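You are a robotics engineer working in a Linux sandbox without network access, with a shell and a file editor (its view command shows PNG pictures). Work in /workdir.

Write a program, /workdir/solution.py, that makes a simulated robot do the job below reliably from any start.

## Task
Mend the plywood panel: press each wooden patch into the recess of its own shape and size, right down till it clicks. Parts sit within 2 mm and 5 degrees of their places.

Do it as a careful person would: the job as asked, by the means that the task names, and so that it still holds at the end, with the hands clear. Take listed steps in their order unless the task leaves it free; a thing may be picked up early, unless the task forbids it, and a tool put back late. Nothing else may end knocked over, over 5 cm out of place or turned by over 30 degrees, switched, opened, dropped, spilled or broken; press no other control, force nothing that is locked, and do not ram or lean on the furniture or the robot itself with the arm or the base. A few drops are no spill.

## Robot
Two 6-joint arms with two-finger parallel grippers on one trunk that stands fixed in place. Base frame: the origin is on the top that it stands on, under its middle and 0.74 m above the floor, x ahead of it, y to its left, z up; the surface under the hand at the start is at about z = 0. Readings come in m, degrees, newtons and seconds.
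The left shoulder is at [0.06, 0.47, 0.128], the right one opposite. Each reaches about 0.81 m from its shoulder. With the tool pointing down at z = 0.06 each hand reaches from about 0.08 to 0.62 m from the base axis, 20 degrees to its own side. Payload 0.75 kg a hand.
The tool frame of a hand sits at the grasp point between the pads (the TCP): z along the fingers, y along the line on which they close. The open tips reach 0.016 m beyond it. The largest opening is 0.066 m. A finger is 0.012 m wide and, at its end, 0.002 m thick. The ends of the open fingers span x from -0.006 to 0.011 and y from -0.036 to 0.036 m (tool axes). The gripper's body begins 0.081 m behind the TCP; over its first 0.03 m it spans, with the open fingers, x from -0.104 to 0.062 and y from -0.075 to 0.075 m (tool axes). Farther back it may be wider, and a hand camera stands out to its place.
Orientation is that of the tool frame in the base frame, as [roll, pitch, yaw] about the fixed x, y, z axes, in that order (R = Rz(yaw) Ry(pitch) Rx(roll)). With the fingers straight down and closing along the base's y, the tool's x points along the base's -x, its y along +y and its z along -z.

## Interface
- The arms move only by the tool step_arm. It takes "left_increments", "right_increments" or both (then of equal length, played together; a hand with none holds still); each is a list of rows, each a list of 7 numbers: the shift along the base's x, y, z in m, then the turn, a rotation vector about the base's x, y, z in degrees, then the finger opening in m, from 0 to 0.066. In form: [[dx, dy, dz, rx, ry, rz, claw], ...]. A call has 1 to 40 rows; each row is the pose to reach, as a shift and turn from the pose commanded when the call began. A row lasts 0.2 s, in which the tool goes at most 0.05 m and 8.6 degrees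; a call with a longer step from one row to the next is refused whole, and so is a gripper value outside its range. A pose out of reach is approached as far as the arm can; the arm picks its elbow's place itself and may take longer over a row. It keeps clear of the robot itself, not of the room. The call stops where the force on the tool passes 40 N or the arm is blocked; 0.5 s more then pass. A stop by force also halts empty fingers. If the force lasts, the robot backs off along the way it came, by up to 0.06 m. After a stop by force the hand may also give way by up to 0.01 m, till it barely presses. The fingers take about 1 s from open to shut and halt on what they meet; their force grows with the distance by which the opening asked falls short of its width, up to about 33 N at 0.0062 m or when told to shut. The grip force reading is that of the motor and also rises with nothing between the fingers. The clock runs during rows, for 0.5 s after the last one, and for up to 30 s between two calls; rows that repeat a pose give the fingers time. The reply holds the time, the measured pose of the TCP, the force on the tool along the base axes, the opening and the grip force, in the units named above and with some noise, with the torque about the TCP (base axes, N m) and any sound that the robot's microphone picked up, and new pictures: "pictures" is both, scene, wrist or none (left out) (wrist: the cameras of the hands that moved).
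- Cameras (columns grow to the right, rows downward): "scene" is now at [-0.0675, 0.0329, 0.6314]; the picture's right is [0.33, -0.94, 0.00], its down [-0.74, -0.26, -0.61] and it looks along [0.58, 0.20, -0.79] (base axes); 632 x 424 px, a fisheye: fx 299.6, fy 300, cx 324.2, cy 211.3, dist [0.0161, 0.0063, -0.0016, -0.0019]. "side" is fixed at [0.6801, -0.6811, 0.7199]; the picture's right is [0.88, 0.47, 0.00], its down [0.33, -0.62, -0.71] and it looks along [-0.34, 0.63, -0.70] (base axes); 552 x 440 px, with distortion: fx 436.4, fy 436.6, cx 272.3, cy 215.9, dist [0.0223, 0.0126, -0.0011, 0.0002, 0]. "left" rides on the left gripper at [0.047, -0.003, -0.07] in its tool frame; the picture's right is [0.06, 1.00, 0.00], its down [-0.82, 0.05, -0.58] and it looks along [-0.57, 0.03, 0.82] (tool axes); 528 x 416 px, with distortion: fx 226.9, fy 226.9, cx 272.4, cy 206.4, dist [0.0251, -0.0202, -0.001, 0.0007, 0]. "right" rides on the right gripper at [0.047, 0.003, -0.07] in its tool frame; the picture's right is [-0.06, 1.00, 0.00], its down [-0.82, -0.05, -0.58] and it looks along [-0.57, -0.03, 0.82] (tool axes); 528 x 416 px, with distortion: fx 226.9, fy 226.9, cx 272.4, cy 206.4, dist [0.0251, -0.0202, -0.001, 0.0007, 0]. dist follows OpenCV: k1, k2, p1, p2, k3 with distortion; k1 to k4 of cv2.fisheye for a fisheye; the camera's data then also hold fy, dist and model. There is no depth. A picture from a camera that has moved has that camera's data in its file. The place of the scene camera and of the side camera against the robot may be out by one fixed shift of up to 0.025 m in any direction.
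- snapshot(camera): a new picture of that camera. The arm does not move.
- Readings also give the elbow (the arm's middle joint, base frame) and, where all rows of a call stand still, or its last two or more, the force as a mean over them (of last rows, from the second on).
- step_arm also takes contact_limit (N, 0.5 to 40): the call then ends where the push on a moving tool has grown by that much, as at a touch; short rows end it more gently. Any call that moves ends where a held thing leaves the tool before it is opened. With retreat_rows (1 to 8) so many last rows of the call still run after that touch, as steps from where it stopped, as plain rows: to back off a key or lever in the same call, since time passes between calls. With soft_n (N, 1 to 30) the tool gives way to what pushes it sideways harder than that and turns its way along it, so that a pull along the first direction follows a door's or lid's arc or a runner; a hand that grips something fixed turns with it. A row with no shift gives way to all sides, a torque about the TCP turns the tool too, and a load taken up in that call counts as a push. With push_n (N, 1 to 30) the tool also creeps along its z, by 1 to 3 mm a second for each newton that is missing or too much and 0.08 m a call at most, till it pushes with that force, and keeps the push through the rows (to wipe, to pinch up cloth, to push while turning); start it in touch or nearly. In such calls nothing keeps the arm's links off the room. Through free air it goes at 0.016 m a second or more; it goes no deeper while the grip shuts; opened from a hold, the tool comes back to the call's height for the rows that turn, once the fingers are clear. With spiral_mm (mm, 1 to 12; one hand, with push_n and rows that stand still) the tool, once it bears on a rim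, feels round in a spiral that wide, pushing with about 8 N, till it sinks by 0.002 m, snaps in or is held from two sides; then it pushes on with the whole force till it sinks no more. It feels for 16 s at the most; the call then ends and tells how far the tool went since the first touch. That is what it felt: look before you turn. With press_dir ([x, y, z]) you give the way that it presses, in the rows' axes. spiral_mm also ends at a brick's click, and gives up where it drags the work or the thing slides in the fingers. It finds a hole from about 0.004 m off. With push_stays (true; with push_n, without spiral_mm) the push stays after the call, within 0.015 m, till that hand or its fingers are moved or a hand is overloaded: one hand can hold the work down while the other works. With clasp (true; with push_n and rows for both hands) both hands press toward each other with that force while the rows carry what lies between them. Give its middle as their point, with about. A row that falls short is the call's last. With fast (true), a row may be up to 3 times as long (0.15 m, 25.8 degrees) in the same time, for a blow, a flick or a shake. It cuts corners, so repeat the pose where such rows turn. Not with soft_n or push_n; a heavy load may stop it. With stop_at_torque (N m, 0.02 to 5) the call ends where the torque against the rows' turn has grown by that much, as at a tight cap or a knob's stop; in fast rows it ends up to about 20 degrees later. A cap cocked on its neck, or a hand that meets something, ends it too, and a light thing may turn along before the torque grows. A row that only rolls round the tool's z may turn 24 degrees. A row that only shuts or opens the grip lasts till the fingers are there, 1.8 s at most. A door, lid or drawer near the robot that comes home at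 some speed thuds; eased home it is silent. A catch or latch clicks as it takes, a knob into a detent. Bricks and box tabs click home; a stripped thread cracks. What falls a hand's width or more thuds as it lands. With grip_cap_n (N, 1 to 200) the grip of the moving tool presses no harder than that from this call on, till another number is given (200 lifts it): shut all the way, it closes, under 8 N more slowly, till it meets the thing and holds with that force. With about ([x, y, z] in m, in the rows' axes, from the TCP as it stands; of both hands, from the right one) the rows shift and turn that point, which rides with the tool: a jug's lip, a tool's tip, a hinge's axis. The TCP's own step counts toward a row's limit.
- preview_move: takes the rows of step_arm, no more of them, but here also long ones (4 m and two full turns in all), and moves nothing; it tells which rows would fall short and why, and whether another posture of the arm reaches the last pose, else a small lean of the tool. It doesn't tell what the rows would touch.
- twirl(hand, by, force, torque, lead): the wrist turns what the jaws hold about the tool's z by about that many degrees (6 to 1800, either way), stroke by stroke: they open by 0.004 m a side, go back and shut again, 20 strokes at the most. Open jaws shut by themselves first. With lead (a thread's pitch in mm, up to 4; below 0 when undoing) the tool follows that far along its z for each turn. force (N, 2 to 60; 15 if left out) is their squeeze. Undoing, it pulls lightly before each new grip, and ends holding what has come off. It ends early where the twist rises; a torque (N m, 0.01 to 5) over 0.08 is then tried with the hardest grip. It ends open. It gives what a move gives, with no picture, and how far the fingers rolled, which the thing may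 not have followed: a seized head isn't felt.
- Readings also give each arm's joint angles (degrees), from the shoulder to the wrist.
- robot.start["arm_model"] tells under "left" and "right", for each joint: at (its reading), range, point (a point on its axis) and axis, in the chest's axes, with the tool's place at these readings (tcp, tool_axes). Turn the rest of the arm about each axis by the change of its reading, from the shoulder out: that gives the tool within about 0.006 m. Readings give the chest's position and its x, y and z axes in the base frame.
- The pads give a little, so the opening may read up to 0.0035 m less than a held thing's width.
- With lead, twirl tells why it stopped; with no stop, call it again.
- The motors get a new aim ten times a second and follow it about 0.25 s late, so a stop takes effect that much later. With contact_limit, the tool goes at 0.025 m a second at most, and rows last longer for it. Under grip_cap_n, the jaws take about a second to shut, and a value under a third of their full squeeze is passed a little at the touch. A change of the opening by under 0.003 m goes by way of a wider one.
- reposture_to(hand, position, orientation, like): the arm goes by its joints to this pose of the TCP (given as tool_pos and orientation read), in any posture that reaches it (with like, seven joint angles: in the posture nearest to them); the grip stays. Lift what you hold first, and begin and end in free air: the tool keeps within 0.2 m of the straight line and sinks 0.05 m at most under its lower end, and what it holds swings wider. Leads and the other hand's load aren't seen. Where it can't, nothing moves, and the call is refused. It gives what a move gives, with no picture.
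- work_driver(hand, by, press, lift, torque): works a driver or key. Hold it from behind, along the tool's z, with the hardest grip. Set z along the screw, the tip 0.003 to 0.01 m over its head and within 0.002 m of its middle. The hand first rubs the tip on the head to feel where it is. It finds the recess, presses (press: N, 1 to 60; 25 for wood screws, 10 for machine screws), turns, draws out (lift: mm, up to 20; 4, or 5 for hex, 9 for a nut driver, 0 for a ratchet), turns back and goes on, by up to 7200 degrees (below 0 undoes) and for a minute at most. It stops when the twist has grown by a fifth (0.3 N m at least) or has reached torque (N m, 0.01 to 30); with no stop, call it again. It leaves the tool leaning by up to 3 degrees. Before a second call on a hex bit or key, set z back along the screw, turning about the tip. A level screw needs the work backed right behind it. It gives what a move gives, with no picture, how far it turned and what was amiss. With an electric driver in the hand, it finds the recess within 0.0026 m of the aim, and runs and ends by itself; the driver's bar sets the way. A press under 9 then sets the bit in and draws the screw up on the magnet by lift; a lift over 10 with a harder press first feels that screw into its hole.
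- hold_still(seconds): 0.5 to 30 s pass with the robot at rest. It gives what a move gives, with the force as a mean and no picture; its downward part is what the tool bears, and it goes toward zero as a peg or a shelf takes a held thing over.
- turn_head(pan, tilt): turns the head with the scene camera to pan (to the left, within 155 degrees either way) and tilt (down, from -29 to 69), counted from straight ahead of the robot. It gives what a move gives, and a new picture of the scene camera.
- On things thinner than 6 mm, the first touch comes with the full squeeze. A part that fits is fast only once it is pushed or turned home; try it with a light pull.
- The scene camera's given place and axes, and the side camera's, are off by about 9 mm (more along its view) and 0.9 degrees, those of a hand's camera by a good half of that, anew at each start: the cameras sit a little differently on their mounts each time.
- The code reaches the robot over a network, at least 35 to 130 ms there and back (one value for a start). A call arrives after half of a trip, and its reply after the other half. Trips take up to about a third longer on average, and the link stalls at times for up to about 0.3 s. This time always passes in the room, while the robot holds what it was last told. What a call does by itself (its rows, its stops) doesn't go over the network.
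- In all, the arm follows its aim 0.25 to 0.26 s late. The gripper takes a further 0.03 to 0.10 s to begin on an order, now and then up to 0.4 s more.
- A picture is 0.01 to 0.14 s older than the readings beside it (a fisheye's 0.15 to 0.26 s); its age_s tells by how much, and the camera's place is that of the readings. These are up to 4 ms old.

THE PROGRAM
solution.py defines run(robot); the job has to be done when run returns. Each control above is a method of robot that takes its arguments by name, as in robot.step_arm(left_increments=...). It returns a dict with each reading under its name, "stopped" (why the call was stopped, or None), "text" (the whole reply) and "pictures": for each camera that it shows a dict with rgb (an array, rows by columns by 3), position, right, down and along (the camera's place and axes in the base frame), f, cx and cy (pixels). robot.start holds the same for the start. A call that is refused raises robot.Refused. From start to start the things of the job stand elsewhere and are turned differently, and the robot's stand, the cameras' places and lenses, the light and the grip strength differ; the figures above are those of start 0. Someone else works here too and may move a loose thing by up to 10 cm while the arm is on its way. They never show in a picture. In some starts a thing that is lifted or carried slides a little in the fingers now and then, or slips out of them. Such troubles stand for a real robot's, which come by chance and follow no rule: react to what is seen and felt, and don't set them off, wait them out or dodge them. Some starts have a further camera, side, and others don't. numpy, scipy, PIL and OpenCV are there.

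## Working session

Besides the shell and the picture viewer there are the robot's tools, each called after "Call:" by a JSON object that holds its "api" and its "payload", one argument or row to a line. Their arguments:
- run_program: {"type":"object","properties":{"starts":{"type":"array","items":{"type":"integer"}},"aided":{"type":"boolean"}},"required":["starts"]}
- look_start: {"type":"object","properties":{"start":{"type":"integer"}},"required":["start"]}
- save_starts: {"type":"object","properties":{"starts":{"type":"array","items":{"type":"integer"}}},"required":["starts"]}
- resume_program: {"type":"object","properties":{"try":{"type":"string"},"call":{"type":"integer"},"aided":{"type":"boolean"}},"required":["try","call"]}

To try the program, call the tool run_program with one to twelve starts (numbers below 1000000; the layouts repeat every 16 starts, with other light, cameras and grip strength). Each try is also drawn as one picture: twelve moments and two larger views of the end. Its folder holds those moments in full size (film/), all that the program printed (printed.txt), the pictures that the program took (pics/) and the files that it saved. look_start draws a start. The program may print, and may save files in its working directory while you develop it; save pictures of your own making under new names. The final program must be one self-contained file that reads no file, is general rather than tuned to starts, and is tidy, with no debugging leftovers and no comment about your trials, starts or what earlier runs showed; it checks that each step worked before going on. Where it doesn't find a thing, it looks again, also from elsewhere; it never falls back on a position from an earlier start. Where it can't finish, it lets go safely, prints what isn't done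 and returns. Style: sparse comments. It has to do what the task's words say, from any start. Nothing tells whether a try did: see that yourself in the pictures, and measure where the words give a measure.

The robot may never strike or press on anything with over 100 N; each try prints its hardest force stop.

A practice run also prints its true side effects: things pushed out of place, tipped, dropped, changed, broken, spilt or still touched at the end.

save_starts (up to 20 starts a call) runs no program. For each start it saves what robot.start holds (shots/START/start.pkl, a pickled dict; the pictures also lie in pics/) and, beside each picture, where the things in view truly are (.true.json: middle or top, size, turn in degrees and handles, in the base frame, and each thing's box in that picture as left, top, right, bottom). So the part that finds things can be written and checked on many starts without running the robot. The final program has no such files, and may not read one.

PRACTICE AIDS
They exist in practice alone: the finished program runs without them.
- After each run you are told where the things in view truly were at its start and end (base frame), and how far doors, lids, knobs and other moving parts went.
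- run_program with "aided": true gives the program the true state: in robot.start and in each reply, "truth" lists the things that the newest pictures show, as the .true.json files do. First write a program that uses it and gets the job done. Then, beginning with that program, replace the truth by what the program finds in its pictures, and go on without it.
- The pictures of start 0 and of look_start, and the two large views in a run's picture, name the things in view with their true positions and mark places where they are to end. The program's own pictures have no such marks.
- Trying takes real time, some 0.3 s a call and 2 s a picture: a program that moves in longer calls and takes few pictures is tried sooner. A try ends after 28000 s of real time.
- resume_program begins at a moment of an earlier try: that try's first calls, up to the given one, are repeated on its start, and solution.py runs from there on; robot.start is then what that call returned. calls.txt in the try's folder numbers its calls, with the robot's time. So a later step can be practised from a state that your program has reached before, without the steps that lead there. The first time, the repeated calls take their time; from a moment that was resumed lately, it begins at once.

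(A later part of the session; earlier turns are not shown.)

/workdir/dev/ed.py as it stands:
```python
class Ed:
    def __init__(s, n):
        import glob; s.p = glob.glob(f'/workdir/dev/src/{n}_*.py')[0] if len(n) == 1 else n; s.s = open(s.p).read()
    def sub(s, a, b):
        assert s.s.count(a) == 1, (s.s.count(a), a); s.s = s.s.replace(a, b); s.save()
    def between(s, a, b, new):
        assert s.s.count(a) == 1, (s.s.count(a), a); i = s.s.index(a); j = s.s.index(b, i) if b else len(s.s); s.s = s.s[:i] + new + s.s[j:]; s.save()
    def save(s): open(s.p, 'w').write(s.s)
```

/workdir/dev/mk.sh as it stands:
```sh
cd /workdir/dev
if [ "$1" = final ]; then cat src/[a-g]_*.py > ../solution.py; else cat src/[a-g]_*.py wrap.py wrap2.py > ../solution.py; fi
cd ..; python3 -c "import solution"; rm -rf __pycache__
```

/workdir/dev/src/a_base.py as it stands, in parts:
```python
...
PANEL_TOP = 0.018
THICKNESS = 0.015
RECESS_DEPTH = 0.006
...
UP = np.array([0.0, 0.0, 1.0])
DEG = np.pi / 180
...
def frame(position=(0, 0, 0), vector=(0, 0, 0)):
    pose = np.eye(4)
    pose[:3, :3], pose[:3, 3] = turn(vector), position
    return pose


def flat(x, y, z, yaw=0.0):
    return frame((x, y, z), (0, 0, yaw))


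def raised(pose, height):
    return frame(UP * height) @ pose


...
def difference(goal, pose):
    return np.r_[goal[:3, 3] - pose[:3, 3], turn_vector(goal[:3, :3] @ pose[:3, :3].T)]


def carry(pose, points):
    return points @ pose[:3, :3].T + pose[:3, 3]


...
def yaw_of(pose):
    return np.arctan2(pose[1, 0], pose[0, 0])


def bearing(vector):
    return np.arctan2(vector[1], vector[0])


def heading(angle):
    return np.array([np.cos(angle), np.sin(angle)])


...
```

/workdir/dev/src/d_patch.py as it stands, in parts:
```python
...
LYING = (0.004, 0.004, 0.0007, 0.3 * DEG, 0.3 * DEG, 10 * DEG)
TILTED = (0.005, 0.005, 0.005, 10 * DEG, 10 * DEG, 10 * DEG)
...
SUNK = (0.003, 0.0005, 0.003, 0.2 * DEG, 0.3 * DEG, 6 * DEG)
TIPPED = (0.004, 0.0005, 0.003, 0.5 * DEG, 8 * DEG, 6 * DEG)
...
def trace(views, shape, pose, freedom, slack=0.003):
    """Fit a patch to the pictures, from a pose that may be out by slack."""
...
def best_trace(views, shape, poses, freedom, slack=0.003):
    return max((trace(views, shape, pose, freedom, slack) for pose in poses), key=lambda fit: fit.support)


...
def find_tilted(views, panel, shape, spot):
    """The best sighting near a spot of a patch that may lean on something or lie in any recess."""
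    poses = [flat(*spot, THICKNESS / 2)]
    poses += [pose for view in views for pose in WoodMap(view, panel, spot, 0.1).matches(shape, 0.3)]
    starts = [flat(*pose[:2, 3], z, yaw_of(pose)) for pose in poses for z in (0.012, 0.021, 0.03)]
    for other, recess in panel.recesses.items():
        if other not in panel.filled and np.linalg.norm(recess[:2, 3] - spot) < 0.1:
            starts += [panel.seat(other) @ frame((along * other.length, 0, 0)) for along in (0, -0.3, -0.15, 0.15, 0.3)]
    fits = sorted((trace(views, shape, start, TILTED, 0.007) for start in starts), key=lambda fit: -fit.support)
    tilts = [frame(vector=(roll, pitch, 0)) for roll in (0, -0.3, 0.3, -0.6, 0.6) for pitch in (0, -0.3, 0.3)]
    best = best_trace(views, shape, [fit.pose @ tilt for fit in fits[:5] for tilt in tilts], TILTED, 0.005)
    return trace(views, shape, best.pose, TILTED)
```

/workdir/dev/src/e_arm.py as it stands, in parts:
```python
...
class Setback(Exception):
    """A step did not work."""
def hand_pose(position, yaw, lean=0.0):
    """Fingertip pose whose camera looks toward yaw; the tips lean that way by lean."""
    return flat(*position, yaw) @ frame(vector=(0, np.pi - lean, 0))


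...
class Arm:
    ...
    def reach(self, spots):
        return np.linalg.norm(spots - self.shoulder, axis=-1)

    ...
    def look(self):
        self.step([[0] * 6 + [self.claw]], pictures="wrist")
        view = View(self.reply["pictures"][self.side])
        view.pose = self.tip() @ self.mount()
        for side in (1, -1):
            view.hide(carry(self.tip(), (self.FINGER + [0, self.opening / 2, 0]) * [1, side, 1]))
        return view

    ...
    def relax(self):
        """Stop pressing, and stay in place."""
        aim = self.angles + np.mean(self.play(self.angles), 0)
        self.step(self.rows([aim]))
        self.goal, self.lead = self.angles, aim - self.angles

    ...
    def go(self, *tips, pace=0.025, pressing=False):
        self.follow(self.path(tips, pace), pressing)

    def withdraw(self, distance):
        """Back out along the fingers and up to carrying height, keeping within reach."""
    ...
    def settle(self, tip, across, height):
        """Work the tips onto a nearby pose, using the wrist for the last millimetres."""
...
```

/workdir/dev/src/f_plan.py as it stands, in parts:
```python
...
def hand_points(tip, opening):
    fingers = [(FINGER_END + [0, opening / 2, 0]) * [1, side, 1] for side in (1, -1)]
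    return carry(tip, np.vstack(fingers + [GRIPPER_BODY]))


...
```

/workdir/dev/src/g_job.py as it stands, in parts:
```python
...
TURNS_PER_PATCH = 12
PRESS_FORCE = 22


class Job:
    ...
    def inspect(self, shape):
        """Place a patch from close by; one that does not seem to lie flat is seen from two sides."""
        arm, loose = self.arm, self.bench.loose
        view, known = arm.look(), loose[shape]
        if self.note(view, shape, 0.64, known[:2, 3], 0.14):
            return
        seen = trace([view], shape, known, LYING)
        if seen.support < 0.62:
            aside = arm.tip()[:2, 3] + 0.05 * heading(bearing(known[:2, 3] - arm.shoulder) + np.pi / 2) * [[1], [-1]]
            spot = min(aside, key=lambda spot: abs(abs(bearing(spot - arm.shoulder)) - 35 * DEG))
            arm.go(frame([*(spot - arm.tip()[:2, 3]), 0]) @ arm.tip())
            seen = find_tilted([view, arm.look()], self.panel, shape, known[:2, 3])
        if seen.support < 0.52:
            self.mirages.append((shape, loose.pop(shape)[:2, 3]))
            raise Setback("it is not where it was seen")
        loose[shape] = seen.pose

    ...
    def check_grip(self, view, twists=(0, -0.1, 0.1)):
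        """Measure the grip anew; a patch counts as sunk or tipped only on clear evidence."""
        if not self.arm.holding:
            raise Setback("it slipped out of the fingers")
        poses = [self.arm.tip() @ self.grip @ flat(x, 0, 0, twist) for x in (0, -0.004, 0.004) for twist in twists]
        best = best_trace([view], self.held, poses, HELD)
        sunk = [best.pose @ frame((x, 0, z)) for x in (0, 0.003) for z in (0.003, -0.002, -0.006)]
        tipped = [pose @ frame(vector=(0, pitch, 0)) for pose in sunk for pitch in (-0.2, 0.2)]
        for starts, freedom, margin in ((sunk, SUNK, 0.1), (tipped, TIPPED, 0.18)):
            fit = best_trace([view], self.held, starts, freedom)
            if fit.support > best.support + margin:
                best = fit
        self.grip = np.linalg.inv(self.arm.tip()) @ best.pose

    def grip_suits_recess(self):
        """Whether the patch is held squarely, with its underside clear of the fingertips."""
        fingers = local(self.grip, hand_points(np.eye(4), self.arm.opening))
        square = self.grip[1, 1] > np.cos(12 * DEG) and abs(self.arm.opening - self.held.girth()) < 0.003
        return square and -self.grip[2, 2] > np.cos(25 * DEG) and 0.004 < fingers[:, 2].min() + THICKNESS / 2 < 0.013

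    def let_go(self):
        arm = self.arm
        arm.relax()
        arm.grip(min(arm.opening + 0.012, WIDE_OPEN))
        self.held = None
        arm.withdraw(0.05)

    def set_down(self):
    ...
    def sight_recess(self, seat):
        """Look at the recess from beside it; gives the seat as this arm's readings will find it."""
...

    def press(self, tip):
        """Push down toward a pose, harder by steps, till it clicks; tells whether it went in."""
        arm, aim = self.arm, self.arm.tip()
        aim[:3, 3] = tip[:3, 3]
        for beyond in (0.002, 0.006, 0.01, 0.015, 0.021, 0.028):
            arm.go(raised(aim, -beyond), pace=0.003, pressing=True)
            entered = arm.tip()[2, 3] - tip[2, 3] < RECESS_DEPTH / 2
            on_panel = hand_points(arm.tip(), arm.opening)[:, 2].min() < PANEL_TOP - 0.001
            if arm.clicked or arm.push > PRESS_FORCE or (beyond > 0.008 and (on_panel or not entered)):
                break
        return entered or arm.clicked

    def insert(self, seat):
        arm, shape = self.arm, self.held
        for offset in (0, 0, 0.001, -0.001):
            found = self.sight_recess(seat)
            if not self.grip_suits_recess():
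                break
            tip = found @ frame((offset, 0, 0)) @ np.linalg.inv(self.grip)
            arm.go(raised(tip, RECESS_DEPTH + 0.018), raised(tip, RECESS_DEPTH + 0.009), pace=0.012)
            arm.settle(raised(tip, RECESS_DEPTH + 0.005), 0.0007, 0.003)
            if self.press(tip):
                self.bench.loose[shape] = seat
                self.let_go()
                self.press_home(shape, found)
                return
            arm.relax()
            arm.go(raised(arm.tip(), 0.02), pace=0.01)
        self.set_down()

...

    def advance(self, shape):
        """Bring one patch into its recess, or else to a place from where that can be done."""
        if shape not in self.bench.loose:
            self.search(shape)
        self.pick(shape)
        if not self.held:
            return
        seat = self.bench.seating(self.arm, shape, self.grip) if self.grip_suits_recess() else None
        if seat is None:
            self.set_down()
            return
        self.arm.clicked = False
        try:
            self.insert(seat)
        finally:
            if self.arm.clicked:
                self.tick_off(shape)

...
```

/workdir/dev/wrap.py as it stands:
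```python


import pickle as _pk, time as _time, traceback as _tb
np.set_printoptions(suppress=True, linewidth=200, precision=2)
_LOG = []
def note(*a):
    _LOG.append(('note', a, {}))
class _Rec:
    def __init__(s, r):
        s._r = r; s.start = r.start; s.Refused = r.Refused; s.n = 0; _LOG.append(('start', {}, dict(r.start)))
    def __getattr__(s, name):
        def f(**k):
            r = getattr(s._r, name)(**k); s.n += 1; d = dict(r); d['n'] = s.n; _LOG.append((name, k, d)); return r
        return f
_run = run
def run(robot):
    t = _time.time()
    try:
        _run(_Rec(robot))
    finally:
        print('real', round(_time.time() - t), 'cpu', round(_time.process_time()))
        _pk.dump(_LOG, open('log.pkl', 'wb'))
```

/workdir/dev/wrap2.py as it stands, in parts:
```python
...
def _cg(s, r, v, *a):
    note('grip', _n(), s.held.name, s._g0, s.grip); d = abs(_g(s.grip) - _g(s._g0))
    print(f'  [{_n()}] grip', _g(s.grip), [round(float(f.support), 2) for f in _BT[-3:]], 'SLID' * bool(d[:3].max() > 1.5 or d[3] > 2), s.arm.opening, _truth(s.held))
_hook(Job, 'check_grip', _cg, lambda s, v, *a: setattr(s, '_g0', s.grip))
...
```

```bash
cd /workdir/dev; rm -rf src_v2; cp -r src src_v2; cat > /tmp/e1.py <<'EOF'
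from ed import Ed
g = Ed('g')
g.sub('''PRESS_FORCE = 22
''', '''PRESS_FORCE = 22
RIM_FORCE = 12
''')
g.between('''            aside = arm.tip()[:2, 3] + 0.05''', '''        if seen.support < 0.52:''', '''            stand = arm.tip()
            aside = stand[:2, 3] + 0.05 * heading(bearing(known[:2, 3] - arm.shoulder) + np.pi / 2) * [[1], [-1]]
            spot = min(aside, key=lambda spot: abs(abs(bearing(spot - arm.shoulder)) - 35 * DEG))
            arm.go(frame([*(spot - stand[:2, 3]), 0]) @ stand)
            seen = find_tilted([view, arm.look()], self.panel, shape, known[:2, 3])
            arm.go(stand)
''')
g.between('''        sunk = [best.pose @ frame((x, 0, z))''', '''        self.grip = np.linalg.inv(self.arm.tip()) @ best.pose''', '''        sunk = [best.pose @ frame((x, 0, z)) for x in (0, 0.003) for z in (0.003, -0.002, -0.006)]
        tipped = [pose @ frame(vector=(0, pitch, 0)) for pose in sunk for pitch in (-0.2, 0.2)]
        bar = best.support
        for starts, freedom, margin in ((sunk, SUNK, 0.1), (tipped, TIPPED, 0.16)):
            fit = best_trace([view], self.held, starts, freedom)
            if fit.support > bar + margin:
                best = fit
            bar = max(bar, fit.support)
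''')
g.between('''    def press(self, tip):''', '''    def advance(self, shape):''', '''    def line_up(self, seat):
        """Bring the held patch just over its seat; gives the fingertip pose that puts it home."""
        arm, tip = self.arm, seat @ np.linalg.inv(self.grip)
        for _ in range(3):
            arm.go(raised(tip, RECESS_DEPTH + 0.022), pace=0.012)
            arm.settle(raised(tip, RECESS_DEPTH + 0.02), 0.003, 0.005)
            arm.settle(raised(tip, RECESS_DEPTH + 0.005), 0.0007, 0.003)
            self.check_grip(arm.look())
            planned, tip = tip, seat @ np.linalg.inv(self.grip)
            slide = difference(seat, planned @ self.grip)
            if np.linalg.norm(slide[:2]) + abs(slide[5]) * (self.held.length - self.held.width) < 0.001:
                return raised(planned, slide[2])
        return None

    def press(self, tip):
        """Push down toward a pose, harder by steps, till it clicks; tells whether it went in."""
        arm, aim = self.arm, self.arm.tip()
        aim[:3, 3] = tip[:3, 3]
        for beyond in (0.002, 0.006, 0.01, 0.015, 0.021, 0.028):
            arm.go(raised(aim, -beyond), pace=0.003, pressing=True)
            miss = difference(arm.tip(), tip)
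            entered = miss[2] < RECESS_DEPTH / 2 and np.linalg.norm(miss[:2]) < 0.003
            on_panel = hand_points(arm.tip(), arm.opening)[:, 2].min() < PANEL_TOP - 0.001
            if arm.clicked or arm.push > (PRESS_FORCE if entered else RIM_FORCE):
                break
            if beyond > 0.008 and (on_panel or not entered):
                break
        return entered or arm.clicked

    def insert(self, seat):
        arm, shape = self.arm, self.held
        for offset in (0, 0, 0.001, -0.001):
            found = self.sight_recess(seat)
            tip = self.line_up(found @ frame((offset, 0, 0))) if self.grip_suits_recess() else None
            if tip is None or not self.grip_suits_recess():
                break
            if self.press(tip):
                self.bench.loose[shape] = seat
                self.let_go()
                self.press_home(shape, found)
                return
            arm.relax()
            arm.go(raised(arm.tip(), 0.02), pace=0.01)
        arm.withdraw(0.015)
        self.set_down()

    def press_home(self, shape, seat):
        """Press on a patch in its recess with the fingertips, till it has clicked."""
        arm, entered = self.arm, True
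        for along in (0, 0.25, -0.25):
            if arm.clicked or not entered:
                break
            top = carry(seat, np.array([along * shape.length, 0, THICKNESS / 2]))
            lean = np.clip(4.5 * (arm.reach(top[:2]) - 0.55), 0, 0.6)
            tip = hand_pose(top + UP * 0.0065 * np.sin(lean), bearing(top[:2] - arm.shoulder), lean)
            arm.claw = 0.004
            arm.go(raised(tip, 0.03))
            arm.settle(raised(tip, 0.01), 0.0015, 0.004)
            entered = self.press(tip)
            arm.relax()
            arm.withdraw(0.04)
        if not arm.clicked:
            raise Setback("it did not click")

''')
d = Ed('d')
d.sub('''    return trace(views, shape, best.pose, TILTED)
''', '''    best = trace(views, shape, best.pose, TILTED)
    level = [flat(*best.spot, z + THICKNESS / 2, yaw_of(best.pose)) for z in (0, PANEL_TOP - RECESS_DEPTH, PANEL_TOP)]
    lying = best_trace(views, shape, level, LYING)
    return lying if lying.support > best.support - 0.08 else best
''')
EOF
python3 - < /tmp/e1.py; sh mk.sh
```

```text
(no output)
```

```bash
cd /workdir/dev; cat > /tmp/e1.py <<'EOF'
from ed import Ed
g = Ed('g')
g.between('''        arm, tip = self.arm, seat @ np.linalg.inv(self.grip)''', '''    def press(self, tip):''', '''        arm, shape = self.arm, self.held
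        for _ in range(3):
            tip = seat @ np.linalg.inv(self.grip)
            arm.go(raised(tip, RECESS_DEPTH + 0.022), pace=0.012)
            arm.settle(raised(tip, RECESS_DEPTH + 0.02), 0.003, 0.005)
            arm.settle(raised(tip, RECESS_DEPTH + 0.005), 0.0007, 0.003)
            self.check_grip(arm.look())
            slide = difference(seat, tip @ self.grip)
            if np.linalg.norm(slide * [1, 1, 0, 0.015, 0.015, shape.length - shape.width]) < 0.0009:
                break
        return raised(tip, slide[2])

''')
g.sub('''            tip = self.line_up(found @ frame((offset, 0, 0))) if self.grip_suits_recess() else None
            if tip is None or not self.grip_suits_recess():
                break
            if self.press(tip):
''', '''            if not self.grip_suits_recess():
                break
            if self.press(self.line_up(found @ frame((offset, 0, 0)))):
''')
g.sub('''        arm.withdraw(0.015)
        self.set_down()''', '''        self.set_down()''')
w = Ed('wrap2.py')
w.sub("'SLID' * bool(d[:3].max() > 1.5 or d[3] > 2)", "'SLID' * bool(d[:3].max() > 1.5 or d[3] > 2 or (d[5] > 1.5 and s.held.kind != 'round'))")
EOF
python3 - < /tmp/e1.py; sh mk.sh
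```

```text
(no output)
```

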